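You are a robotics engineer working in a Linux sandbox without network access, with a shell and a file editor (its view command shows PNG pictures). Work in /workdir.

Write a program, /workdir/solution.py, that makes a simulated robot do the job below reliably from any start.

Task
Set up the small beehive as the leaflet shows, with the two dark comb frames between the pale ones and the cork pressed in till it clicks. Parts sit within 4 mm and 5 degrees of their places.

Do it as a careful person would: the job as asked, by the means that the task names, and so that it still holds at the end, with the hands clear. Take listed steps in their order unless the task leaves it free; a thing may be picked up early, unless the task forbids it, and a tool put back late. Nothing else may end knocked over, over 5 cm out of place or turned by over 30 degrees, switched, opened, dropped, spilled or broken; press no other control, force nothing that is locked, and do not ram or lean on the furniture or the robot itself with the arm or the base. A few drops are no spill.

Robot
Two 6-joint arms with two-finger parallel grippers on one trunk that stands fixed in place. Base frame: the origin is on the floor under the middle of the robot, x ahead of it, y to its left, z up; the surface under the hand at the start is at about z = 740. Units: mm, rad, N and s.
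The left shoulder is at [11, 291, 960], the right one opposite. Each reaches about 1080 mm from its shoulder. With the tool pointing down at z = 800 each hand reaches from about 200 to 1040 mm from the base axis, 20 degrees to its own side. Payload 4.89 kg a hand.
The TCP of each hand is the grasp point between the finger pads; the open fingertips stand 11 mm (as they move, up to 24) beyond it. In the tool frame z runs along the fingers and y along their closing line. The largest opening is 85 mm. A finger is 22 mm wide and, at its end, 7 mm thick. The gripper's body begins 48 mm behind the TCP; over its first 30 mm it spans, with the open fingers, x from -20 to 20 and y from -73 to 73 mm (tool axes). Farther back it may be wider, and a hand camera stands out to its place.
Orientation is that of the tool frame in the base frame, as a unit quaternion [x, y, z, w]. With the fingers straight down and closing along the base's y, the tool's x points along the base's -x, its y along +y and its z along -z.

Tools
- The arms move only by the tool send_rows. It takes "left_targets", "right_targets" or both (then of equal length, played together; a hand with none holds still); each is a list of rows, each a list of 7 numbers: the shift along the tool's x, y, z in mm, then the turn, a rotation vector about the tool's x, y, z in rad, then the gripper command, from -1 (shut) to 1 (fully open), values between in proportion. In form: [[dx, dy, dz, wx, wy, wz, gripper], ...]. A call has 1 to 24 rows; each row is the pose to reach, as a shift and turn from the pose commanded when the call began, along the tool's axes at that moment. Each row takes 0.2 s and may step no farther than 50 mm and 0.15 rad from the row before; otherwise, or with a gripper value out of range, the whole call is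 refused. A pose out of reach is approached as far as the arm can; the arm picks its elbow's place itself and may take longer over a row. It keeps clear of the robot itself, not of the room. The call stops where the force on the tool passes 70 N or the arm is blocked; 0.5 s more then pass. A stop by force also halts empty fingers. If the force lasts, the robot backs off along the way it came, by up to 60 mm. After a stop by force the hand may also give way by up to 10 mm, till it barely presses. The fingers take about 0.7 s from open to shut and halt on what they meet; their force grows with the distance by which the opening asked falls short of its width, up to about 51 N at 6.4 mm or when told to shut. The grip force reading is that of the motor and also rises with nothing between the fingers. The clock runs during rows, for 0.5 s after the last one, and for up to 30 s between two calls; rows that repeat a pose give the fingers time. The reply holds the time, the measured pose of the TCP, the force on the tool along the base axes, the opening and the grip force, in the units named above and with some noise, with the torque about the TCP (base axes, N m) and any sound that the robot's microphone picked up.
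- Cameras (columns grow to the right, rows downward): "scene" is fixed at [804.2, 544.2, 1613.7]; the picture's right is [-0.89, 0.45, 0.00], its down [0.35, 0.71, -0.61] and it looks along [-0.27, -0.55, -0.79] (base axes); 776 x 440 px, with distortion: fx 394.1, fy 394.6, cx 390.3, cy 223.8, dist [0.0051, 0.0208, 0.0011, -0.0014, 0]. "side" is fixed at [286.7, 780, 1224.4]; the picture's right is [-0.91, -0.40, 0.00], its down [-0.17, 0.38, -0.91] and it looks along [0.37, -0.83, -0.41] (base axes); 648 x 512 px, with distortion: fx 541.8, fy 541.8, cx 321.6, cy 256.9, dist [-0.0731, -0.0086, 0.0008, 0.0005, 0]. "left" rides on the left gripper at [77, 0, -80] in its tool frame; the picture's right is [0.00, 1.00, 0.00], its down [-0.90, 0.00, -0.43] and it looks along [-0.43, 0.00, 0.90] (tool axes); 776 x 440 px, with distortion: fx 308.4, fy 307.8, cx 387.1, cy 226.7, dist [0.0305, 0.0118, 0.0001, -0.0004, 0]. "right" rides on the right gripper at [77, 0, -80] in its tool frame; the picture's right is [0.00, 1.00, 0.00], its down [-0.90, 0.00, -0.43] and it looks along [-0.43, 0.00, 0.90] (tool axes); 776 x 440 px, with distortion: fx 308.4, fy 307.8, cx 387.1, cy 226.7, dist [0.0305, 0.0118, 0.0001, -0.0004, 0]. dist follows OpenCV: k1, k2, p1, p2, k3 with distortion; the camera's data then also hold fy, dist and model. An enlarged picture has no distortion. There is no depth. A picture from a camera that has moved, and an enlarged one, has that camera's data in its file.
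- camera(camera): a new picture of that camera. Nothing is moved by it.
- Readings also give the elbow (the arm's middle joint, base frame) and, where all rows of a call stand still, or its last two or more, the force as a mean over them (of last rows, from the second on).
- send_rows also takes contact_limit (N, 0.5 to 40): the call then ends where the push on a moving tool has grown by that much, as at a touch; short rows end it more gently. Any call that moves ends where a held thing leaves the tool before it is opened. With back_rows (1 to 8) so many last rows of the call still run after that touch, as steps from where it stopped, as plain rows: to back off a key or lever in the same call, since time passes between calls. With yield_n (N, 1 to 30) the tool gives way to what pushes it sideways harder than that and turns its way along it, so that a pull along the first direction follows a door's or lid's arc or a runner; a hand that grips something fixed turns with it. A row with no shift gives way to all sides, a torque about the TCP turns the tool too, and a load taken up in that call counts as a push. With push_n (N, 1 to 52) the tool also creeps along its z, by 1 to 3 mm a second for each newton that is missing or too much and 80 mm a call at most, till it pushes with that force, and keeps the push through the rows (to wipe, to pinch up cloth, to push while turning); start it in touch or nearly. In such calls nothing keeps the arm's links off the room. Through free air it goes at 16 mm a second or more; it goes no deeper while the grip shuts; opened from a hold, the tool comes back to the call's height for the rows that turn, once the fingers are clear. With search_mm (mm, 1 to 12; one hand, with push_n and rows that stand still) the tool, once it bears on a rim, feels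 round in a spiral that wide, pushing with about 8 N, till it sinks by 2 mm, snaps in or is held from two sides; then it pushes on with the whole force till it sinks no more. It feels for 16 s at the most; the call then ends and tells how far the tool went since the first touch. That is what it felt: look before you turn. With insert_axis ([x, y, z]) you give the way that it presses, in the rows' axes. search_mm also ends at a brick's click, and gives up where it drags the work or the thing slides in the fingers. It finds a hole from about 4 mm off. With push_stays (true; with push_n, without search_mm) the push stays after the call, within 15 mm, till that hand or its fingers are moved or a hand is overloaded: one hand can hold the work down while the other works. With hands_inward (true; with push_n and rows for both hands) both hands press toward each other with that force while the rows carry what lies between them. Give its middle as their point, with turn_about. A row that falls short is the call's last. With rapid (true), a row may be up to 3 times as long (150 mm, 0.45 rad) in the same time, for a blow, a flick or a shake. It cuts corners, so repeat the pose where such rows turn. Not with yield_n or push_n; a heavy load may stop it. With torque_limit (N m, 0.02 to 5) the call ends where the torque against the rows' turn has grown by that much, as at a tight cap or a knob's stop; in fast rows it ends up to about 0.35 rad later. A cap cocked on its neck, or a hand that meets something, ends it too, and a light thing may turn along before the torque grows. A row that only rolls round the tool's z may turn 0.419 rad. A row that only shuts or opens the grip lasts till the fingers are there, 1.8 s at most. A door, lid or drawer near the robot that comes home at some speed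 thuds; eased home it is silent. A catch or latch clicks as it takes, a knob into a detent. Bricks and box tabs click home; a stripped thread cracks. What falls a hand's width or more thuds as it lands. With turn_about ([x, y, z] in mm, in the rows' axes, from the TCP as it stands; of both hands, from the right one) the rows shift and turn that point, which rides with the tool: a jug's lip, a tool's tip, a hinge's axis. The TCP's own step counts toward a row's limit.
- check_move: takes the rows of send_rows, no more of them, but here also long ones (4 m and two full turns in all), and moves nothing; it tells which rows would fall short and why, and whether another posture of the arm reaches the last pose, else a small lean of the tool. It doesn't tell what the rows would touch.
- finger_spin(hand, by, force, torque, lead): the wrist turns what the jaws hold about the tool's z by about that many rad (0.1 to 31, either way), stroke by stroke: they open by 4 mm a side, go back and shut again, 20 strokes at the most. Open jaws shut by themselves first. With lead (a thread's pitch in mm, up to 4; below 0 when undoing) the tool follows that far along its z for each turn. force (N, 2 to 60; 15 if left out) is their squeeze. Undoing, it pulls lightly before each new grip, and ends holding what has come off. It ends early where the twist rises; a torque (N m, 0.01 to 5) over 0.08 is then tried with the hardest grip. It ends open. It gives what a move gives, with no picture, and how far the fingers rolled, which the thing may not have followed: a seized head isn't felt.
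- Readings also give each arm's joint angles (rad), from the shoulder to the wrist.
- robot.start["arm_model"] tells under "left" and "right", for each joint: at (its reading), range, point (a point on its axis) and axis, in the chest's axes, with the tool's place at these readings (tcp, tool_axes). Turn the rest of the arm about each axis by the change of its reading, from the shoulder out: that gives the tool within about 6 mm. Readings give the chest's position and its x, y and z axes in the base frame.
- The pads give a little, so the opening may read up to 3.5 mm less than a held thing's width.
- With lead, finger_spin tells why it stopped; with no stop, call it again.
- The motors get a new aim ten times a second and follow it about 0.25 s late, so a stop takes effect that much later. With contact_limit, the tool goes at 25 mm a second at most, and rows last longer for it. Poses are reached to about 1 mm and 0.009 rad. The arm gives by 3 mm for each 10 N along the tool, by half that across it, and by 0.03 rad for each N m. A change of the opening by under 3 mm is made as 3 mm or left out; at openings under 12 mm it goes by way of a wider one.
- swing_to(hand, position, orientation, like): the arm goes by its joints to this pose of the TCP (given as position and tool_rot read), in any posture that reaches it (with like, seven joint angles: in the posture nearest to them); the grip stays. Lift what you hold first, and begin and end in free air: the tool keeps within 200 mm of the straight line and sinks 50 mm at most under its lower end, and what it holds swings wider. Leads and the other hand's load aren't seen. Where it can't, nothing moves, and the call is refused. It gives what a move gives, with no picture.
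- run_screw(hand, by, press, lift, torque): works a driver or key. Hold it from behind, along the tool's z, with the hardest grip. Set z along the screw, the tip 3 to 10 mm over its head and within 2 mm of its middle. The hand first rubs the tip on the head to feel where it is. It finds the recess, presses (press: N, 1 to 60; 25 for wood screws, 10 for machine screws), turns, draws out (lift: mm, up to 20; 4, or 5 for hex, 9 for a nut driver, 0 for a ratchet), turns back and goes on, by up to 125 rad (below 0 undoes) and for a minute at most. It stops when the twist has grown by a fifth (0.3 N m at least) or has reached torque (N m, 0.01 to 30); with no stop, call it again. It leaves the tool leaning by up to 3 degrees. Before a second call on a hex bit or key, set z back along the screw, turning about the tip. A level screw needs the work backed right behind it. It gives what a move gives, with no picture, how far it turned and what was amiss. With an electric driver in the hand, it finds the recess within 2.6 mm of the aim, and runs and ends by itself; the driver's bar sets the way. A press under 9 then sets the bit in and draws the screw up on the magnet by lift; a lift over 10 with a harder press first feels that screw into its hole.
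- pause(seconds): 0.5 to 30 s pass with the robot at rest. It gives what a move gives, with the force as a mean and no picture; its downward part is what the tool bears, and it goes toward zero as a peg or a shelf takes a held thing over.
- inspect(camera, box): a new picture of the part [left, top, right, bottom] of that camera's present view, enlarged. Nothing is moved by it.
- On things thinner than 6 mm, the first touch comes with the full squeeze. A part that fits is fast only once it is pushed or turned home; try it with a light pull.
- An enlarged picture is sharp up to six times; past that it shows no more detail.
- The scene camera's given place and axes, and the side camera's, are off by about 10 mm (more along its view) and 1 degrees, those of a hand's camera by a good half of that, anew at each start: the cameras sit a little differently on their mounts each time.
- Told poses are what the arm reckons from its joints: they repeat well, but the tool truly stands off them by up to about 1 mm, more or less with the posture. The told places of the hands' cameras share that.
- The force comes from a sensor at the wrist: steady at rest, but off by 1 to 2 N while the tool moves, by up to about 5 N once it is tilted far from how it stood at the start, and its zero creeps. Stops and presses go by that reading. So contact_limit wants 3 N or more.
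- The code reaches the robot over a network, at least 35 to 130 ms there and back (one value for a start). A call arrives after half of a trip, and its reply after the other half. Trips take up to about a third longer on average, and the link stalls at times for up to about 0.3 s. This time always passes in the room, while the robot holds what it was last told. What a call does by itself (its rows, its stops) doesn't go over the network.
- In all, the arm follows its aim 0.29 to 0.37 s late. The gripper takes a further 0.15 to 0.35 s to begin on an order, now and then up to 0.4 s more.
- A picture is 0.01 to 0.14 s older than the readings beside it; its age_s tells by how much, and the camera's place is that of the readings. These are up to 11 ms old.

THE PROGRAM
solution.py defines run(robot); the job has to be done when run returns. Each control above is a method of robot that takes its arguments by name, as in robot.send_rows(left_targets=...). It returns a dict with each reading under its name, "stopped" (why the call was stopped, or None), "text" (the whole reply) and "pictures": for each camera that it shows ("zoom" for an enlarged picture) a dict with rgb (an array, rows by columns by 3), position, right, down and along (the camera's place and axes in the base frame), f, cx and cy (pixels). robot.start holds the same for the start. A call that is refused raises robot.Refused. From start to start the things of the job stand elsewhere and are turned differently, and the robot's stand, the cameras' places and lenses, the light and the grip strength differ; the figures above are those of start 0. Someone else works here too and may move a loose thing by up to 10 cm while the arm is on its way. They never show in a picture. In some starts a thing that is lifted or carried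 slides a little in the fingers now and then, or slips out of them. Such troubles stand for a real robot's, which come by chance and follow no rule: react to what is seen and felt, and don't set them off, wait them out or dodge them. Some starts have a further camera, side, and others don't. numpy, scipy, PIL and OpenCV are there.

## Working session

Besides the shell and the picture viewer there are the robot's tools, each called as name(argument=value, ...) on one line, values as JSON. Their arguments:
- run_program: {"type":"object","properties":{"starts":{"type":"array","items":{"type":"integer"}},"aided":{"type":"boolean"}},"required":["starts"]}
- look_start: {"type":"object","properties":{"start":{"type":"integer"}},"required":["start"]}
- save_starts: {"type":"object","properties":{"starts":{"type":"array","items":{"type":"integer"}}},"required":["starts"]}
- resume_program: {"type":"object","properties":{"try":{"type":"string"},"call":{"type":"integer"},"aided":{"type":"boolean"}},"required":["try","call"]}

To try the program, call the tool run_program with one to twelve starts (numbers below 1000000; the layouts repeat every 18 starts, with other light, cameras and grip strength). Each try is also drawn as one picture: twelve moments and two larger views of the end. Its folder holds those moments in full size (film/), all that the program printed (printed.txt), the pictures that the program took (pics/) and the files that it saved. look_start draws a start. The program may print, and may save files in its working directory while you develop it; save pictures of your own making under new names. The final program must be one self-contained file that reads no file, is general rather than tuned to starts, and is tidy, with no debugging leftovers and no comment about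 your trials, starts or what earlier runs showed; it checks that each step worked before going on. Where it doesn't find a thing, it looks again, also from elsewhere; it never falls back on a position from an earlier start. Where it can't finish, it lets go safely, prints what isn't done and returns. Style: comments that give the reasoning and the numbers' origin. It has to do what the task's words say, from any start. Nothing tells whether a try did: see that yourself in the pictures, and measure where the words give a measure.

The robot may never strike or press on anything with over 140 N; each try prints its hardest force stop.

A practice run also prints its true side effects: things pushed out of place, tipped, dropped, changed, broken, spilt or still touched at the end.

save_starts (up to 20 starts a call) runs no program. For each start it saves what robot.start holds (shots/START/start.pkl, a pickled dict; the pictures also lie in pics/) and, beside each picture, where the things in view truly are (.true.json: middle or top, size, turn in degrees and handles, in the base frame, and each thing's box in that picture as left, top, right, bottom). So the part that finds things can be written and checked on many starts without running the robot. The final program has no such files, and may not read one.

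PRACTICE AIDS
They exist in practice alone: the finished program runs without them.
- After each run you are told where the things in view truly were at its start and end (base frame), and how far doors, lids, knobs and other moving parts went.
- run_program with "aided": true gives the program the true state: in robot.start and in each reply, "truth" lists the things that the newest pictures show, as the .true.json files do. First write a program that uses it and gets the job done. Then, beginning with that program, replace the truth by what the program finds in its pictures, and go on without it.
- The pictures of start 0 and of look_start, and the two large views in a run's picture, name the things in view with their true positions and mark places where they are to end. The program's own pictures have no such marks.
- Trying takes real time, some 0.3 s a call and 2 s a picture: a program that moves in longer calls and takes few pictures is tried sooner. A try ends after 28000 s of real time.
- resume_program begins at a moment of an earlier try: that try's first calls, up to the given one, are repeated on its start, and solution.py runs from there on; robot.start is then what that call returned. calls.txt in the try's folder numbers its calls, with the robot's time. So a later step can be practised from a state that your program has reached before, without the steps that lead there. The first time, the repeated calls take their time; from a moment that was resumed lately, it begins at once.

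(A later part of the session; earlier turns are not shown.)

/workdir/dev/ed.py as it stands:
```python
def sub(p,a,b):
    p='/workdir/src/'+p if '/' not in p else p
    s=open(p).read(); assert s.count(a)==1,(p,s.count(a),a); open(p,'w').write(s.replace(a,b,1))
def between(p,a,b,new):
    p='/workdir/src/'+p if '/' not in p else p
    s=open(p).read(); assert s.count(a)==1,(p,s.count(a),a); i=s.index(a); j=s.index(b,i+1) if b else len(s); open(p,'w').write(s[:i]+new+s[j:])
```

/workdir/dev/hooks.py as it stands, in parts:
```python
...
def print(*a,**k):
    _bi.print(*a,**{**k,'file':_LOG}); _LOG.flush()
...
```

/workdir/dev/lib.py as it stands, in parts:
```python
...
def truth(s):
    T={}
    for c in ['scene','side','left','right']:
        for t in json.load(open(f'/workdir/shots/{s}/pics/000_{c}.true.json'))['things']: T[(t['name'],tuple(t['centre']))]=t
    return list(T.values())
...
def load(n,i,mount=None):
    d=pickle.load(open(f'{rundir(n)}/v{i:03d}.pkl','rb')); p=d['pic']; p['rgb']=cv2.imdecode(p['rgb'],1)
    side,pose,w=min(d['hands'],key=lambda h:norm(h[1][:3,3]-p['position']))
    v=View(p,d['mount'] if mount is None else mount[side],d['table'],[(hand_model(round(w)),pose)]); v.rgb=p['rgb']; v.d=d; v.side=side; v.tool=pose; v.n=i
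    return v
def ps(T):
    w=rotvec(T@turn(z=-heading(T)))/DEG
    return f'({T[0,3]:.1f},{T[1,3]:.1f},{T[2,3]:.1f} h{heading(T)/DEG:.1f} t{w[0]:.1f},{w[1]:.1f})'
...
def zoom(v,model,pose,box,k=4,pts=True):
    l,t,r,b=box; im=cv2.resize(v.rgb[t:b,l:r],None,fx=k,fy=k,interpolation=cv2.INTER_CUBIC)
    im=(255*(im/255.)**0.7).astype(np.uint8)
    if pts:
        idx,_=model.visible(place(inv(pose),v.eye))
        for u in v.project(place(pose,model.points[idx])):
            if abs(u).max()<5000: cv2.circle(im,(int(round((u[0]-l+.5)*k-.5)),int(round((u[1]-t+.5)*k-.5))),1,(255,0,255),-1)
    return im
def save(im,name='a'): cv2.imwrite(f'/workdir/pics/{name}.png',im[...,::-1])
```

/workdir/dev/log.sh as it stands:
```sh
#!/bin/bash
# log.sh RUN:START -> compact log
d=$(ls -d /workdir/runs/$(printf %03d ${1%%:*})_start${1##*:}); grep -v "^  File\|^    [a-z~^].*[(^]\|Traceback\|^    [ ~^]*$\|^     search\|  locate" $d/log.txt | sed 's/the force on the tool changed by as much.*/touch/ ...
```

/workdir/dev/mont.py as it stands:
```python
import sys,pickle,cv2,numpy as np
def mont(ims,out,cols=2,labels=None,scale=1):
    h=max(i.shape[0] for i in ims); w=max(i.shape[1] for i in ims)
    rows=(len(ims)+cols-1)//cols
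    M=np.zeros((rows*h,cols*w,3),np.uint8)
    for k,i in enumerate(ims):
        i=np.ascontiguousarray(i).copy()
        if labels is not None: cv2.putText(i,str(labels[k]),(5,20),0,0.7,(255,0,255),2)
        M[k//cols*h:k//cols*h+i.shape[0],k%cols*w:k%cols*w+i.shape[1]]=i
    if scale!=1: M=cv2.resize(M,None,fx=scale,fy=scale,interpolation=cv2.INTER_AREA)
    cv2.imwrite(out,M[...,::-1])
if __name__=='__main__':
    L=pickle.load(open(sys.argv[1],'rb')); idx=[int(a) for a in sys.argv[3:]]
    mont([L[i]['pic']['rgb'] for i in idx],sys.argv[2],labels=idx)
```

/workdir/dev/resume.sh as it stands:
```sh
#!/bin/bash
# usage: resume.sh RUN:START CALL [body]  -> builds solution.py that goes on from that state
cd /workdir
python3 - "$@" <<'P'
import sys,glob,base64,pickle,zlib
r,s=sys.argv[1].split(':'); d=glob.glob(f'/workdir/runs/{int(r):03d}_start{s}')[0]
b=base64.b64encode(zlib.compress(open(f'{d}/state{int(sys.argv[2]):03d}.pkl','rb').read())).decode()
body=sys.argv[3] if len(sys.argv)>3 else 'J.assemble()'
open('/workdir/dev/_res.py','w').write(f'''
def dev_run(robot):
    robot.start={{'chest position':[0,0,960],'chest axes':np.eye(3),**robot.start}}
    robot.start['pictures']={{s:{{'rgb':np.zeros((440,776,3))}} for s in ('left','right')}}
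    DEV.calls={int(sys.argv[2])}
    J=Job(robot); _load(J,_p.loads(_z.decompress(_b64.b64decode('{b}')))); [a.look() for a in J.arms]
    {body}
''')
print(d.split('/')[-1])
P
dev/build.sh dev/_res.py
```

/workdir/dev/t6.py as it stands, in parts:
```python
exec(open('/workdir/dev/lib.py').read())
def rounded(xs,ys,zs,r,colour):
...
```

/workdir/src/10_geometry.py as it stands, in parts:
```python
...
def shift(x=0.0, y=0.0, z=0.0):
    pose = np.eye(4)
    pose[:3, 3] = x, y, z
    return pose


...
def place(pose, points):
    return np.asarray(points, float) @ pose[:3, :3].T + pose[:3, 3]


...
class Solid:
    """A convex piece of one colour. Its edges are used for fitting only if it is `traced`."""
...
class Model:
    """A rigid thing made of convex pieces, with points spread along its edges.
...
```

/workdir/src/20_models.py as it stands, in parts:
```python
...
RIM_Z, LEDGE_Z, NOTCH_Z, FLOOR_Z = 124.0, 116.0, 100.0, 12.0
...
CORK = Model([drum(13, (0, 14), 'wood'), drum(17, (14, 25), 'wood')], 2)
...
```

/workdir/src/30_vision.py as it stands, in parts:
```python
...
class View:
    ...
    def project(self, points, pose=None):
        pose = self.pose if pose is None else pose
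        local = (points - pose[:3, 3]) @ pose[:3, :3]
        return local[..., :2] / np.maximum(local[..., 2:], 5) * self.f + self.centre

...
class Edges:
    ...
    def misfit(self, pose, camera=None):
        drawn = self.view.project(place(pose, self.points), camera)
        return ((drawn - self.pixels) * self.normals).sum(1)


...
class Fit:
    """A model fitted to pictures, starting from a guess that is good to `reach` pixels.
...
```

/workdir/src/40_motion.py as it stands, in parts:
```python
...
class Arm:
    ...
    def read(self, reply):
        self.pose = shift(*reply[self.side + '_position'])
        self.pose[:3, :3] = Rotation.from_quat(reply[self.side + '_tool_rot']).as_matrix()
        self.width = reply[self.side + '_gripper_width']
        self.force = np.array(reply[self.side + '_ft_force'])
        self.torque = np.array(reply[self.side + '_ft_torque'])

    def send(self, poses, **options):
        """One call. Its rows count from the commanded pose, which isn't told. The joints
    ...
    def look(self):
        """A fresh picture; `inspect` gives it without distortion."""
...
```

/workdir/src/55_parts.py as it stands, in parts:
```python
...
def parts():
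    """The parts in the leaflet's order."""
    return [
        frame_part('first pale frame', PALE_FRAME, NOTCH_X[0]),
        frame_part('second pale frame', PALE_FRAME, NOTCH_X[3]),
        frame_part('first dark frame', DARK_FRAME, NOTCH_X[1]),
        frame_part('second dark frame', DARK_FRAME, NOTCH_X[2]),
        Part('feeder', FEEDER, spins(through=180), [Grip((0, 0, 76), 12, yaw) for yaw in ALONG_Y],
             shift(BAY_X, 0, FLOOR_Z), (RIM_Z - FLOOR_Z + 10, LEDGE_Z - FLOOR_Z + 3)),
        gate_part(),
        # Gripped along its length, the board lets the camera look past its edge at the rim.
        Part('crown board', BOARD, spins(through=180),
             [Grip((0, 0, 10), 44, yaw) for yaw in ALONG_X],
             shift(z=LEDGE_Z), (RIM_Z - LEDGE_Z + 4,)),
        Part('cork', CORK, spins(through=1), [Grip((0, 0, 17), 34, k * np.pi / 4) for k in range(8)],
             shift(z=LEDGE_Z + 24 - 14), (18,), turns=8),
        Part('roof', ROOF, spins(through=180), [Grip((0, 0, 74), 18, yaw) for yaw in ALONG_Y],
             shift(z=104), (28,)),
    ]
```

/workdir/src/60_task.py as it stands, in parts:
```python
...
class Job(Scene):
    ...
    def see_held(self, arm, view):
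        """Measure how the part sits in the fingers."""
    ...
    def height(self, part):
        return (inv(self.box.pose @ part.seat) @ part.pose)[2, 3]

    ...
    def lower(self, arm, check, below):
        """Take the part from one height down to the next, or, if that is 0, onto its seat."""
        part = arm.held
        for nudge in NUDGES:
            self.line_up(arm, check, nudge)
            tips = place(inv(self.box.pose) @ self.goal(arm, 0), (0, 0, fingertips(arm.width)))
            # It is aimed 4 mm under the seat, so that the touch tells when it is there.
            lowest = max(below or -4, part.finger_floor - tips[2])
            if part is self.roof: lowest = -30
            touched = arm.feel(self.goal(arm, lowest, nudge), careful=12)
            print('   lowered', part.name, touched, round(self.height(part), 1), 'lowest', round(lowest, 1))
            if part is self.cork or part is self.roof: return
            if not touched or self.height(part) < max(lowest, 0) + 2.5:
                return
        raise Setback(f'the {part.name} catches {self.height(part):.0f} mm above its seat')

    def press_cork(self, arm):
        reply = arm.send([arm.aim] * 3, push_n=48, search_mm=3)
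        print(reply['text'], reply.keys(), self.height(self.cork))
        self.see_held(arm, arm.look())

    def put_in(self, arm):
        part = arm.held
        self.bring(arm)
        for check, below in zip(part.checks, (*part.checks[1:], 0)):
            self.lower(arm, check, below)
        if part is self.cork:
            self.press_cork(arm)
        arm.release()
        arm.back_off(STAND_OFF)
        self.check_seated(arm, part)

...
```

View /workdir/runs/012_start8/film.png

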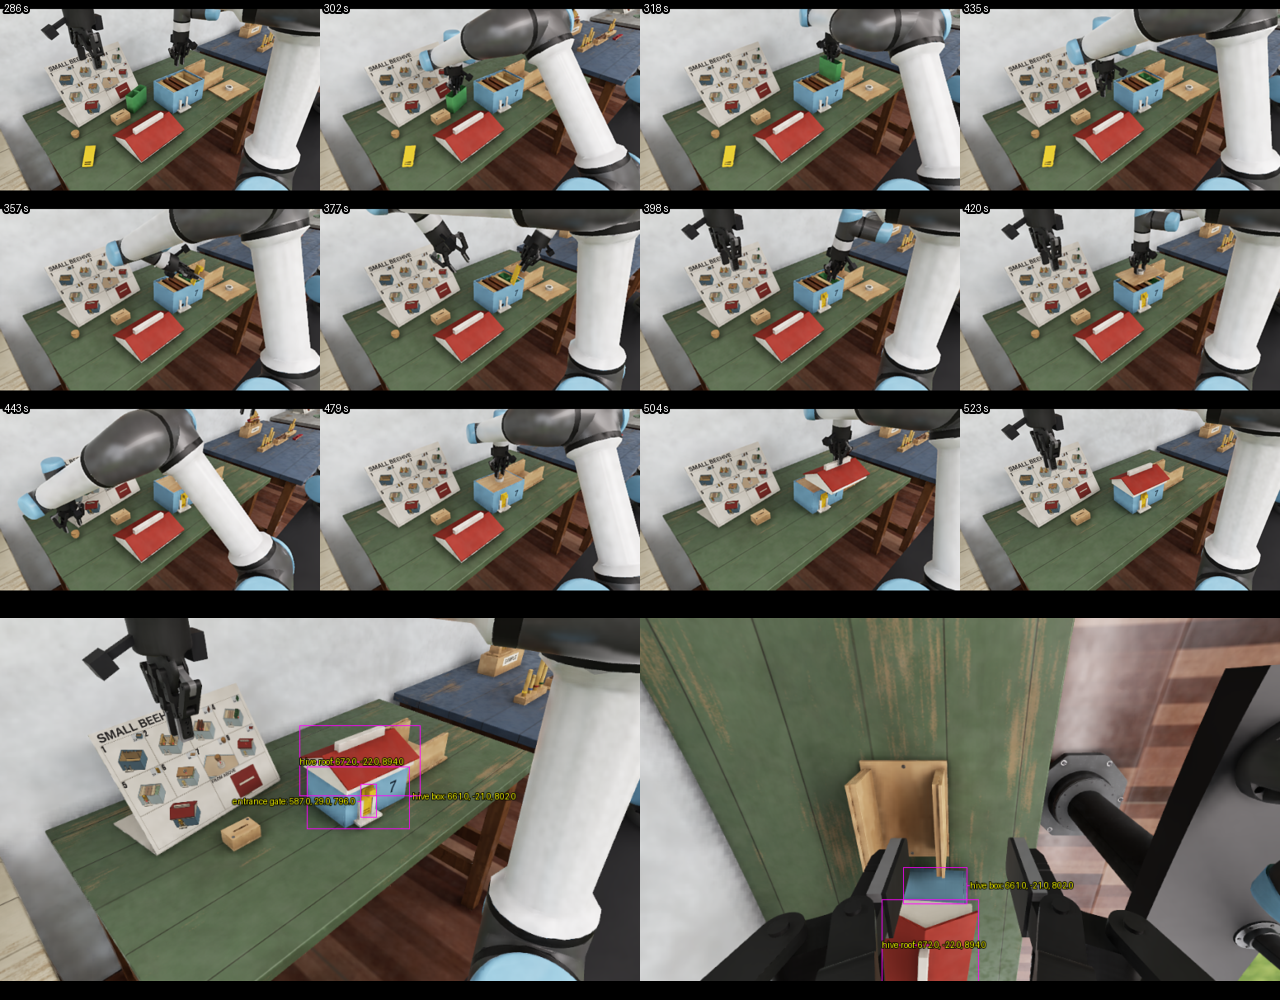

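```bash
cd /workdir && python3 - <<'E'
exec(open('dev/lib.py').read())
for t in truth(0): print(t['name'],t['size'],t['centre'],{k:v for k,v in t.items() if k not in('name','size','centre','box')})
exec(open('dev/ed.py').read())
between('src/60_task.py','    def press_cork(','    def put_in','''    def press_cork(self, arm):
        for n in (12, 24, 36, 48):
            reply = arm.send([arm.aim] * 6, push_n=n)
            print(n, reply['time'], [l for l in reply['text'].split('\\n') if not l.startswith(('left_', 'right_', 'chest', 'time'))], list(reply.keys())[20:], self.height(self.cork), reply[arm.side + '_mean force'])
        self.see_held(arm, arm.look())

''')
sub('src/55_parts.py',"shift(z=104), (28,)),","shift(z=108), (RIM_Z - 108 + 6,)),")
sub('src/60_task.py',"            if part is self.roof: lowest = -30\n","")
sub('src/60_task.py',"if part is self.cork or part is self.roof: return","if part is self.cork: return")
E
dev/resume.sh 12:8 230
```

```text
hive box [222.0, 184.0, 124.0] [564.0, -111.0, 802.0] {'yaw': -110.0, 'tilt': 0, 'foot_top_z': [740.0, 864.0]}
foundation frame [22.0, 144.0, 92.0] [660.0, -315.0, 798.0] {'yaw': -90.0, 'tilt': 0, 'foot_top_z': [752.0, 844.0]}
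comb frame [22.0, 144.0, 92.0] [660.0, -365.0, 798.0] {'yaw': -90.0, 'tilt': 0, 'foot_top_z': [752.0, 844.0]}
comb frame [22.0, 144.0, 92.0] [660.0, -465.0, 798.0] {'yaw': -90.0, 'tilt': 0, 'foot_top_z': [752.0, 844.0]}
foundation frame [22.0, 144.0, 92.0] [660.0, -415.0, 798.0] {'yaw': -90.0, 'tilt': 0, 'foot_top_z': [752.0, 844.0]}
syrup feeder [44.0, 127.0, 100.0] [739.0, 50.0, 790.0] {'yaw': -7.0, 'tilt': 0, 'foot_top_z': [740.0, 840.0]}
entrance gate [40.0, 22.0, 88.0] [638.0, 137.0, 744.0] {'yaw': 178.0, 'tilt': 75, 'foot_top_z': [722.0, 767.0]}
crown board [208.0, 144.0, 24.0] [484.0, -403.0, 752.0] {'yaw': -87.0, 'tilt': 0, 'foot_top_z': [740.0, 764.0]}
hive roof [250.0, 194.0, 92.0] [495.0, 225.0, 786.0] {'yaw': -90.0, 'tilt': 0, 'foot_top_z': [740.0, 832.0]}
cork [34.0, 34.0, 26.0] [634.0, 384.0, 753.0] {'yaw': -159.0, 'tilt': 0, 'foot_top_z': [740.0, 766.0]}
leaflet [420.0, 193.0, 265.0] [910.0, 181.0, 873.0] {'yaw': -82.0, 'tilt': 0, 'foot_top_z': [740.0, 1005.0]}
012_start8
1573 solution.py
```

resume_program(try="012_start8", call=230, aided=true)

```text
start 8: the program ran to its end; ended at 473 s after 15 calls; force stops 0; side effects: none; picture: runs/013_start8/film.png
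truly, at the start (base frame, mm): hive box middle [662.0, -22.0, 802.0], turned -94.0 degrees; foundation frame middle [710.0, -215.0, 798.0], turned -90.0 degrees; comb frame middle [710.0, -265.0, 798.0], turned -90.0 degrees; comb frame middle [710.0, -365.0, 798.0], turned -90.0 degrees; foundation frame middle [710.0, -315.0, 798.0], turned -90.0 degrees; syrup feeder middle [778.0, 186.0, 790.0], turned 17.0 degrees; entrance gate middle [641.0, 534.0, 744.0], turned 51.0 degrees; crown board middle [533.0, -314.0, 752.0], turned -98.0 degrees; hive roof middle [567.0, 285.0, 786.0], turned -89.0 degrees; cork middle [791.0, 521.0, 753.0], turned 77.0 degrees; leaflet middle [959.0, 294.0, 873.0], turned -82.0 degrees
truly, at the end (base frame, mm): hive box middle [663.0, -21.0, 802.0], turned -94.0 degrees; foundation frame middle [673.0, -51.0, 806.0], turned -94.0 degrees; comb frame middle [676.0, -16.0, 806.0], turned -94.0 degrees; comb frame middle [679.0, 21.0, 806.0], turned -94.0 degrees; foundation frame middle [681.0, 57.0, 806.0], turned -94.0 degrees; syrup feeder middle [670.0, -97.0, 802.0], turned -94.0 degrees; entrance gate middle [589.0, 27.0, 796.0], turned -94.0 degrees; crown board middle [676.0, -23.0, 868.0], turned -94.0 degrees; hive roof middle [567.0, 285.0, 786.0], turned -89.0 degrees; cork middle [676.0, -23.0, 881.0], turned 67.0 degrees
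CRASH Setback('the left arm fell short')
END calls 245 pics 5 sim 473.3 real 229 cpu 3
```

```bash
cd /workdir && dev/log.sh 13:8 530 | grep -v "^     v[0-9]* [A-Z]* q" 
```

```text
[232 t0] put_in left
[232 t0] bring left
[232 t0] go left (674.1,-22.0,956.4 h175.9 t179.3,-12.7)
     grasp [-1.82 -0.23 42.5 ] axis tilt [ 1.67 -0.23] width 33.1  vs seat [ 1.27 -0.24 48.07] [ 0.17 -0.06 -0.01]
[235 t456] go left (674.0,-22.2,956.2 h176.1 t179.3,-12.3)
[235 t456] lower left 18 0
[235 t456] line_up left 18 [0 0]
     grasp [-1.25 -0.01 42.25] axis tilt [ 1.81 -0.62] width 33.1  vs seat [ 0.38  0.46 17.09] [ 0.45 -0.13 -0.14]
     #238 left {'cl': 5} rows 15 asked [-0.86  0.04 21.92] at [675.0, -22.6, 910.2] F [-1.0, -0.1, 1.6] T [0.03, -0.12, -0.01] w 33.1 STOP stopped in row 13 (left hand): touch
   lowered cork True 2.4 lowest -4
[238 t461] press_cork left
     #239 left {'push_n': 12} rows 6 asked [0. 0. 0.] at [675.0, -22.6, 909.8] F [-2.3, 0.9, 12.0] T [0.09, -0.16, 0.0] w 33.1   
12 462.7 ["left joints allow a turn about the tool's z of: [3.316, -2.618]"] ['right_elbow', "left joints allow a turn about the tool's z of", 'chest position', 'chest axes', 'truth', 'pictures'] 1.9532360499401875 [-2.28, 0.64, 10.41]
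     #240 left {'push_n': 24} rows 6 asked [0. 0. 0.] at [674.9, -22.5, 909.6] F [-4.9, 2.5, 23.9] T [0.1, -0.07, -0.01] w 33.1   
24 464.6 ["left joints allow a turn about the tool's z of: [3.316, -2.618]"] ['right_elbow', "left joints allow a turn about the tool's z of", 'chest position', 'chest axes', 'truth', 'pictures'] 1.7539329929950327 [-4.42, 2.25, 22.0]
     #241 left {'push_n': 36} rows 6 asked [0. 0. 0.] at [674.5, -22.4, 908.7] F [-7.9, 4.7, 37.7] T [0.24, 0.08, -0.05] w 33.1   ['heard: snap']
36 466.5 ["left joints allow a turn about the tool's z of: [3.316, -2.618]", 'heard: snap'] ['right_elbow', "left joints allow a turn about the tool's z of", 'chest position', 'chest axes', 'heard', 'truth', 'pictures'] 0.8557839316137006 [-7.14, 3.97, 33.89]
     #242 left {'push_n': 48} rows 6 asked [ 0. -0. -0.] at [674.6, -22.4, 908.5] F [-10.7, 6.1, 49.1] T [0.21, 0.07, -0.17] w 33.1   
48 468.4 ["left joints allow a turn about the tool's z of: [3.316, -2.618]"] ['right_elbow', "left joints allow a turn about the tool's z of", 'chest position', 'chest axes', 'truth', 'pictures'] 0.6586368507561247 [-9.82, 5.68, 46.26]
     grasp [-1.22  0.06 42.05] axis tilt [ 1.91 -0.76] width 33.1  vs seat [ 0.47 -0.05  0.86] [ 0.18 -0.93 -0.5 ]
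    J.assemble()
<run_path>.Setback: the left arm fell short
```

```bash
cd /workdir && dev/log.sh 12:8 | grep "^     v[0-9]* \(CORK\|BOARD\|ROOF\|BOX\|GATE\) q" | awk '{k=$1$2} k!=l{print} {l=k}' | cut -c1-100; cat > dev/t9.py <<'E'
exec(open('/workdir/dev/lib.py').read())
V=[load('12:8',i) for i in (19,20,21,23,24,26)]
ims=[]
for v in V:
    c=v.project(place(v.d['poses']['cork'],[0,0,13])).astype(int)
    r=60
    im=zoom(v,CORK,v.d['poses']['cork'],(c[0]-r,c[1]-r,c[0]+r,c[1]+r),4,True)
    ims.append(cv2.resize(im,(480,480),interpolation=cv2.INTER_CUBIC))
save(np.vstack([np.hstack(ims[:3]),np.hstack(ims[3:])]))
E
python3 dev/t9.py
```

```text
     v2 GATE q0.92 n126 c0.85 moved 0.4mm 0.3deg (544.2,40.6,923.7 h-30.1 t14.1,-8.1)
     v3 GATE q1.00 n162 c0.93 moved 1.4mm 0.6deg (545.0,41.7,923.3 h-30.6 t13.7,-8.3)
     v4 GATE q0.98 n159 c0.91 moved 0.4mm 0.5deg (544.6,41.5,923.3 h-30.2 t13.6,-8.1)
     v5 GATE q0.91 n94 c0.54 moved 0.4mm 0.5deg (544.9,41.6,923.1 h-30.5 t13.6,-8.5)
     v6 GATE q0.98 n98 c0.57 moved 0.5mm 0.2deg (578.1,28.1,828.1 h-94.6 t-0.3,-0.1)
     v6 BOX q0.91 n163 c0.65 moved 1.7mm 0.0deg (676.2,-22.5,740.3 h-94.2 t-0.2,-0.2)
     v7 GATE q0.92 n95 c0.55 moved 0.6mm 0.3deg (599.1,26.6,813.1 h-94.1 t-0.2,0.1)
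     v7 BOX q0.91 n172 c0.68 moved 0.5mm 0.1deg (675.9,-22.2,740.0 h-94.2 t-0.1,-0.1)
     v8 BOX q0.92 n170 c0.67 moved 0.4mm 0.1deg (676.2,-22.5,740.1 h-94.3 t-0.1,-0.1)
     v9 BOX q0.91 n172 c0.71 moved 0.6mm 0.1deg (675.6,-22.4,739.9 h-94.3 t-0.1,-0.0)
     v9 GATE q0.93 n132 c0.40 moved 3.3mm 2.8deg (596.7,25.7,750.6 h-93.2 t-0.7,2.5)
     v10 BOARD q1.00 n195 c0.94 moved 0.9mm 0.3deg (532.9,-314.6,740.0 h82.0 t-0.1,-0.1)
     v11 BOARD q1.00 n174 c0.84 moved 0.4mm 0.1deg (532.8,-314.3,739.7 h82.0 t-0.1,-0.2)
     v12 BOARD q0.86 n139 c0.67 moved 0.1mm 0.2deg (532.5,-314.1,789.6 h82.0 t-0.1,-0.2)
     v13 BOARD q0.90 n146 c0.71 moved 0.5mm 0.2deg (678.1,28.6,917.2 h85.7 t-0.1,-0.4)
     v13 BOX q0.87 n95 c0.46 moved 0.5mm 0.1deg (675.4,-22.4,739.5 h-94.2 t-0.1,-0.1)
     v14 BOARD q0.92 n149 c0.72 moved 0.2mm 0.1deg (675.3,-22.1,867.4 h85.8 t-0.4,0.0)
     v14 BOX q0.94 n94 c0.45 moved 0.3mm 0.1deg (675.3,-22.5,739.2 h-94.2 t-0.1,-0.1)
     v15 BOX q0.93 n168 c0.78 moved 0.5mm 0.1deg (675.6,-22.9,739.5 h-94.2 t-0.1,-0.2)
     v16 BOX q0.78 n147 c0.71 moved 0.7mm 0.1deg (675.0,-22.8,739.5 h-94.2 t-0.1,-0.1)
     v16 BOARD q0.99 n381 c0.92 moved 0.5mm 0.1deg (674.9,-22.1,855.4 h85.8 t-0.1,-0.2)
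     v17 CORK q1.00 n42 c1.00 moved 0.8mm 0.3deg (790.4,520.6,739.9 h7.2 t-0.0,-0.1)
     v18 CORK q0.92 n46 c0.92 moved 0.3mm 0.4deg (790.2,520.6,740.1 h6.8 t-0.0,-0.1)
     v19 CORK q0.69 n34 c0.64 moved 3.0mm 1.9deg (792.2,520.5,788.3 h6.6 t0.3,-1.9)
     v20 CORK q0.72 n33 c0.62 moved 0.2mm 0.4deg (675.4,-22.7,913.3 h-3.9 t-0.0,0.2)
     v20 BOX q0.89 n110 c0.62 moved 0.2mm 0.1deg (675.0,-22.6,739.5 h-94.2 t0.0,-0.2)
     v21 CORK q0.65 n32 c0.60 moved 0.5mm 0.3deg (674.9,-22.5,883.6 h-4.6 t0.4,0.1)
     v21 BOX q0.88 n107 c0.61 moved 0.1mm 0.1deg (675.0,-22.6,739.4 h-94.3 t0.1,-0.2)
     v22 CORK q0.63 n24 c0.45 moved 0.4mm 0.3deg (673.2,-21.0,867.9 h-5.4 t-0.4,-0.3)
     v23 BOX q0.90 n131 c0.74 moved 1.8mm 0.6deg (673.5,-21.8,739.9 h-94.9 t0.1,-0.2)
     v24 BOX q0.91 n137 c0.77 moved 0.6mm 0.0deg (673.9,-21.3,739.8 h-94.9 t0.1,-0.3)
     v24 CORK q1.00 n84 c0.89 moved 1.2mm 3.4deg (673.2,-21.4,867.0 h-1.7 t-0.8,-0.9)
     v25 ROOF q0.96 n210 c0.72 moved 1.2mm 0.1deg (566.1,285.0,741.0 h90.9 t-0.1,-0.1)
     v26 ROOF q0.91 n178 c0.62 moved 0.4mm 0.1deg (566.4,284.9,740.8 h90.9 t-0.2,-0.0)
     v27 ROOF q0.89 n135 c0.47 moved 0.3mm 0.1deg (565.8,284.9,790.9 h90.9 t-0.2,0.2)
     v28 ROOF q0.86 n133 c0.46 moved 0.3mm 0.1deg (563.0,-12.8,922.3 h85.3 t-0.3,-0.2)
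     v28 BOX q1.00 n51 c0.21 moved 0.8mm 0.2deg (673.4,-21.2,740.4 h-94.7 t0.1,-0.3)
     v29 ROOF q0.88 n135 c0.47 moved 0.3mm 0.1deg (673.0,-21.1,872.8 h85.2 t0.1,-0.5)
     v29 BOX q0.00 n0 c0.00 moved 0.0mm 0.0deg (673.4,-21.2,740.4 h-94.7 t0.1,-0.3)
     v30 BOX q0.00 n0 c0.00 moved 0.0mm 0.0deg (673.4,-21.2,740.4 h-94.7 t0.1,-0.3)
     v31 BOX q0.00 n0 c0.00 moved 0.0mm 0.0deg (673.4,-21.2,740.4 h-94.7 t0.1,-0.3)
     v31 ROOF q0.97 n428 c0.74 moved 3.9mm 0.4deg (672.1,-21.8,848.2 h85.1 t-0.2,-0.1)Traceback (most recent call last):
  File "/workdir/dev/t9.py", line 7, in <module>
    im=zoom(v,CORK,v.d['poses']['cork'],(c[0]-r,c[1]-r,c[0]+r,c[1]+r),4,True)
  File "<string>", line 51, in zoom
cv2.error: OpenCV(4.12.0) /io/opencv/modules/imgproc/src/resize.cpp:4208: error: (-215:Assertion failed) !ssize.empty() in function 'resize'
```

View /workdir/pics/a.png

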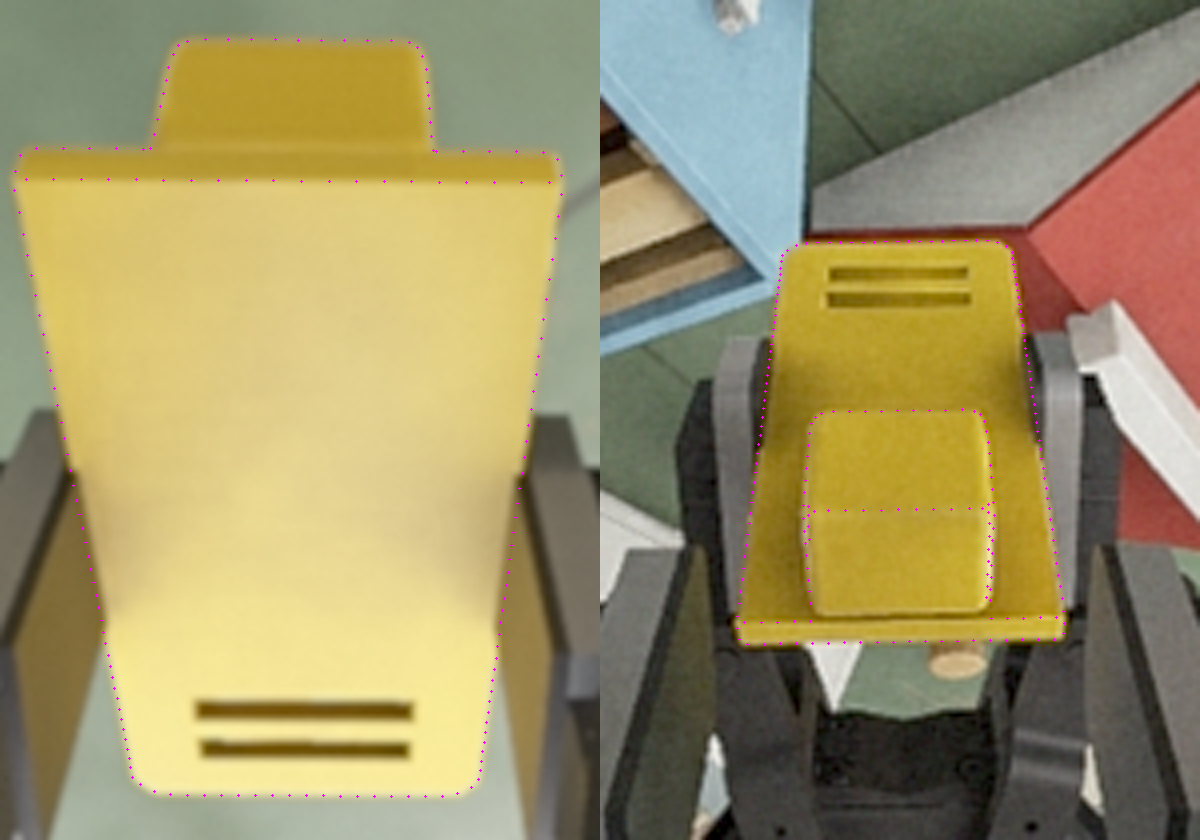

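```bash
cd /workdir && sed -i 's/(19,20,21,23,24,26)/(17,18,19,21,22,24)/; s/r=60/r=50/' dev/t9.py && python3 dev/t9.py
```

```text
(no output)
```

View /workdir/pics/a.png

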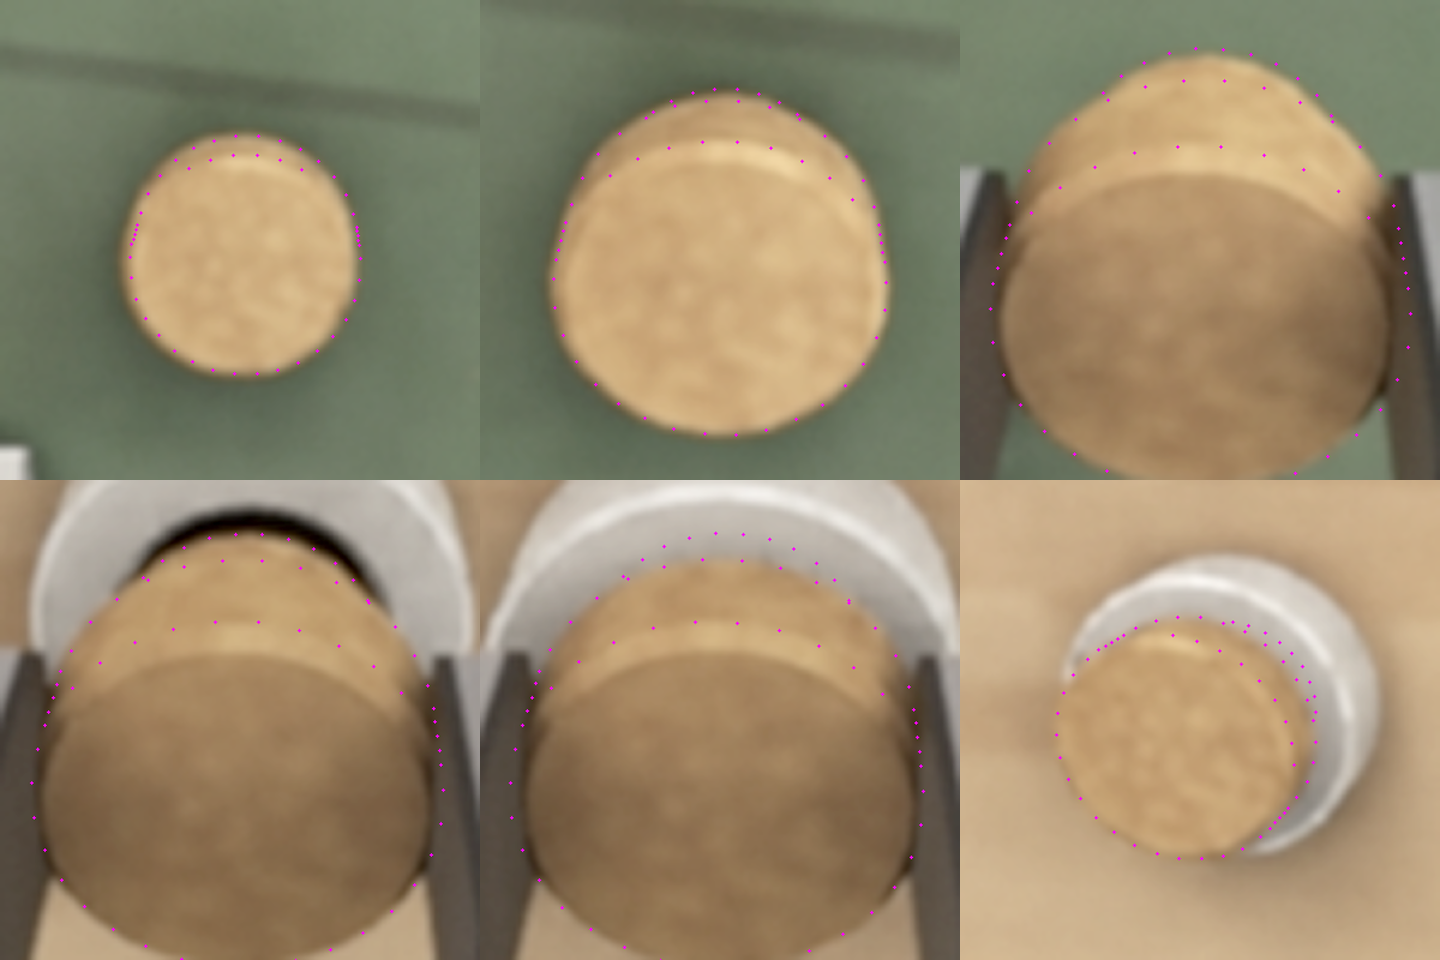

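```bash
cd /workdir && cat > dev/t10.py <<'E'
exec(open('/workdir/dev/lib.py').read())
def lathe(profile,colour):
    return Solid([(r*np.cos(a),r*np.sin(a),z) for a in np.arange(32)*np.pi/16 for r,z in profile],colour)
def cm(rb,rs,z0,z1,rt,R): return Model([lathe([(rb,0),(rs,2),(rs,z0)],'wood'),lathe([(R,z0),(R,z1),(rt,26)],'wood')],2)
V=[load('12:8',i) for i in (17,18,19,20,21)]
P=[V[1].d['poses']['cork']]*2; g=inv(V[2].tool)@V[2].d['poses']['cork']; P+=[v.tool@g for v in V[2:]]
S=np.array([2,2,.3,.002,.002,.01])
def cost(p,show=False):
    m=cm(*p); c=[]
    for v,T in zip(V,P):
        f=Fit([v],m,T,S,reach=4)
        e=f.edges[0]; r=e.misfit(f.pose); c.append((np.minimum(r**2,2).sum()+2*(e.expected-e.outline.sum()))/(e.expected+(~e.outline).sum()))
        if show: print(f'q{f.quality:.2f} n{f.support} rms {c[-1]**.5:.2f}',ps(f.pose),(inv(v.tool)@f.pose)[:3,3])
    return np.mean(c)
p=np.array([11.,12.8,12,24,15,17]); best=cost(p); print(best)
for step in (1,0.5,.25):
    for k in (0,1,2,3,4,5,0,2):
        for d in (step,-step):
            while True:
                q=p.copy(); q[k]+=d
                if q[0]>q[1] or q[3]>25.5 or q[4]>q[5]: break
                c=cost(q)
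                if c<best: best,p=c,q
                else: break
    print(p,best)
cost(p,True)
m=cm(*p); ims=[]
for v,T in list(zip(V,P))[1::1][:3]:
    T=Fit([v],m,T,S,reach=4).pose; c=v.project(place(T,[0,0,13])).astype(int); r=56
    ims.append(zoom(v,m,T,(c[0]-r,c[1]-r,c[0]+r,c[1]+r),4))
save(np.hstack(ims))
E
python3 dev/t10.py
```

```text
0.8190090045323052
[12.  12.8 15.  24.  15.  17. ] 0.6944274116625013
[12.5 12.8 13.  24.5 15.5 17. ] 0.5049343293856461
[12.5  13.05 13.   23.75 15.5  17.  ] 0.45546713450300685
q1.00 n42 rms 0.64 (790.7,520.7,740.4 h7.3 t-0.0,-0.0) [  0.17  -2.13 150.9 ]
q1.00 n47 rms 0.44 (790.3,520.6,740.8 h7.2 t0.0,-0.1) [ 0.67 -0.25 74.87]
q0.65 n32 rms 0.73 (790.4,520.3,790.6 h6.8 t0.1,-0.0) [ 0.17 -0.22 40.6 ]
q0.68 n32 rms 0.77 (674.0,-22.6,915.4 h-3.9 t-0.1,1.8) [-0.   -0.2  40.76]
q0.69 n33 rms 0.74 (673.6,-22.5,885.5 h-4.3 t0.3,1.7) [ 0.19 -0.36 40.52]
```

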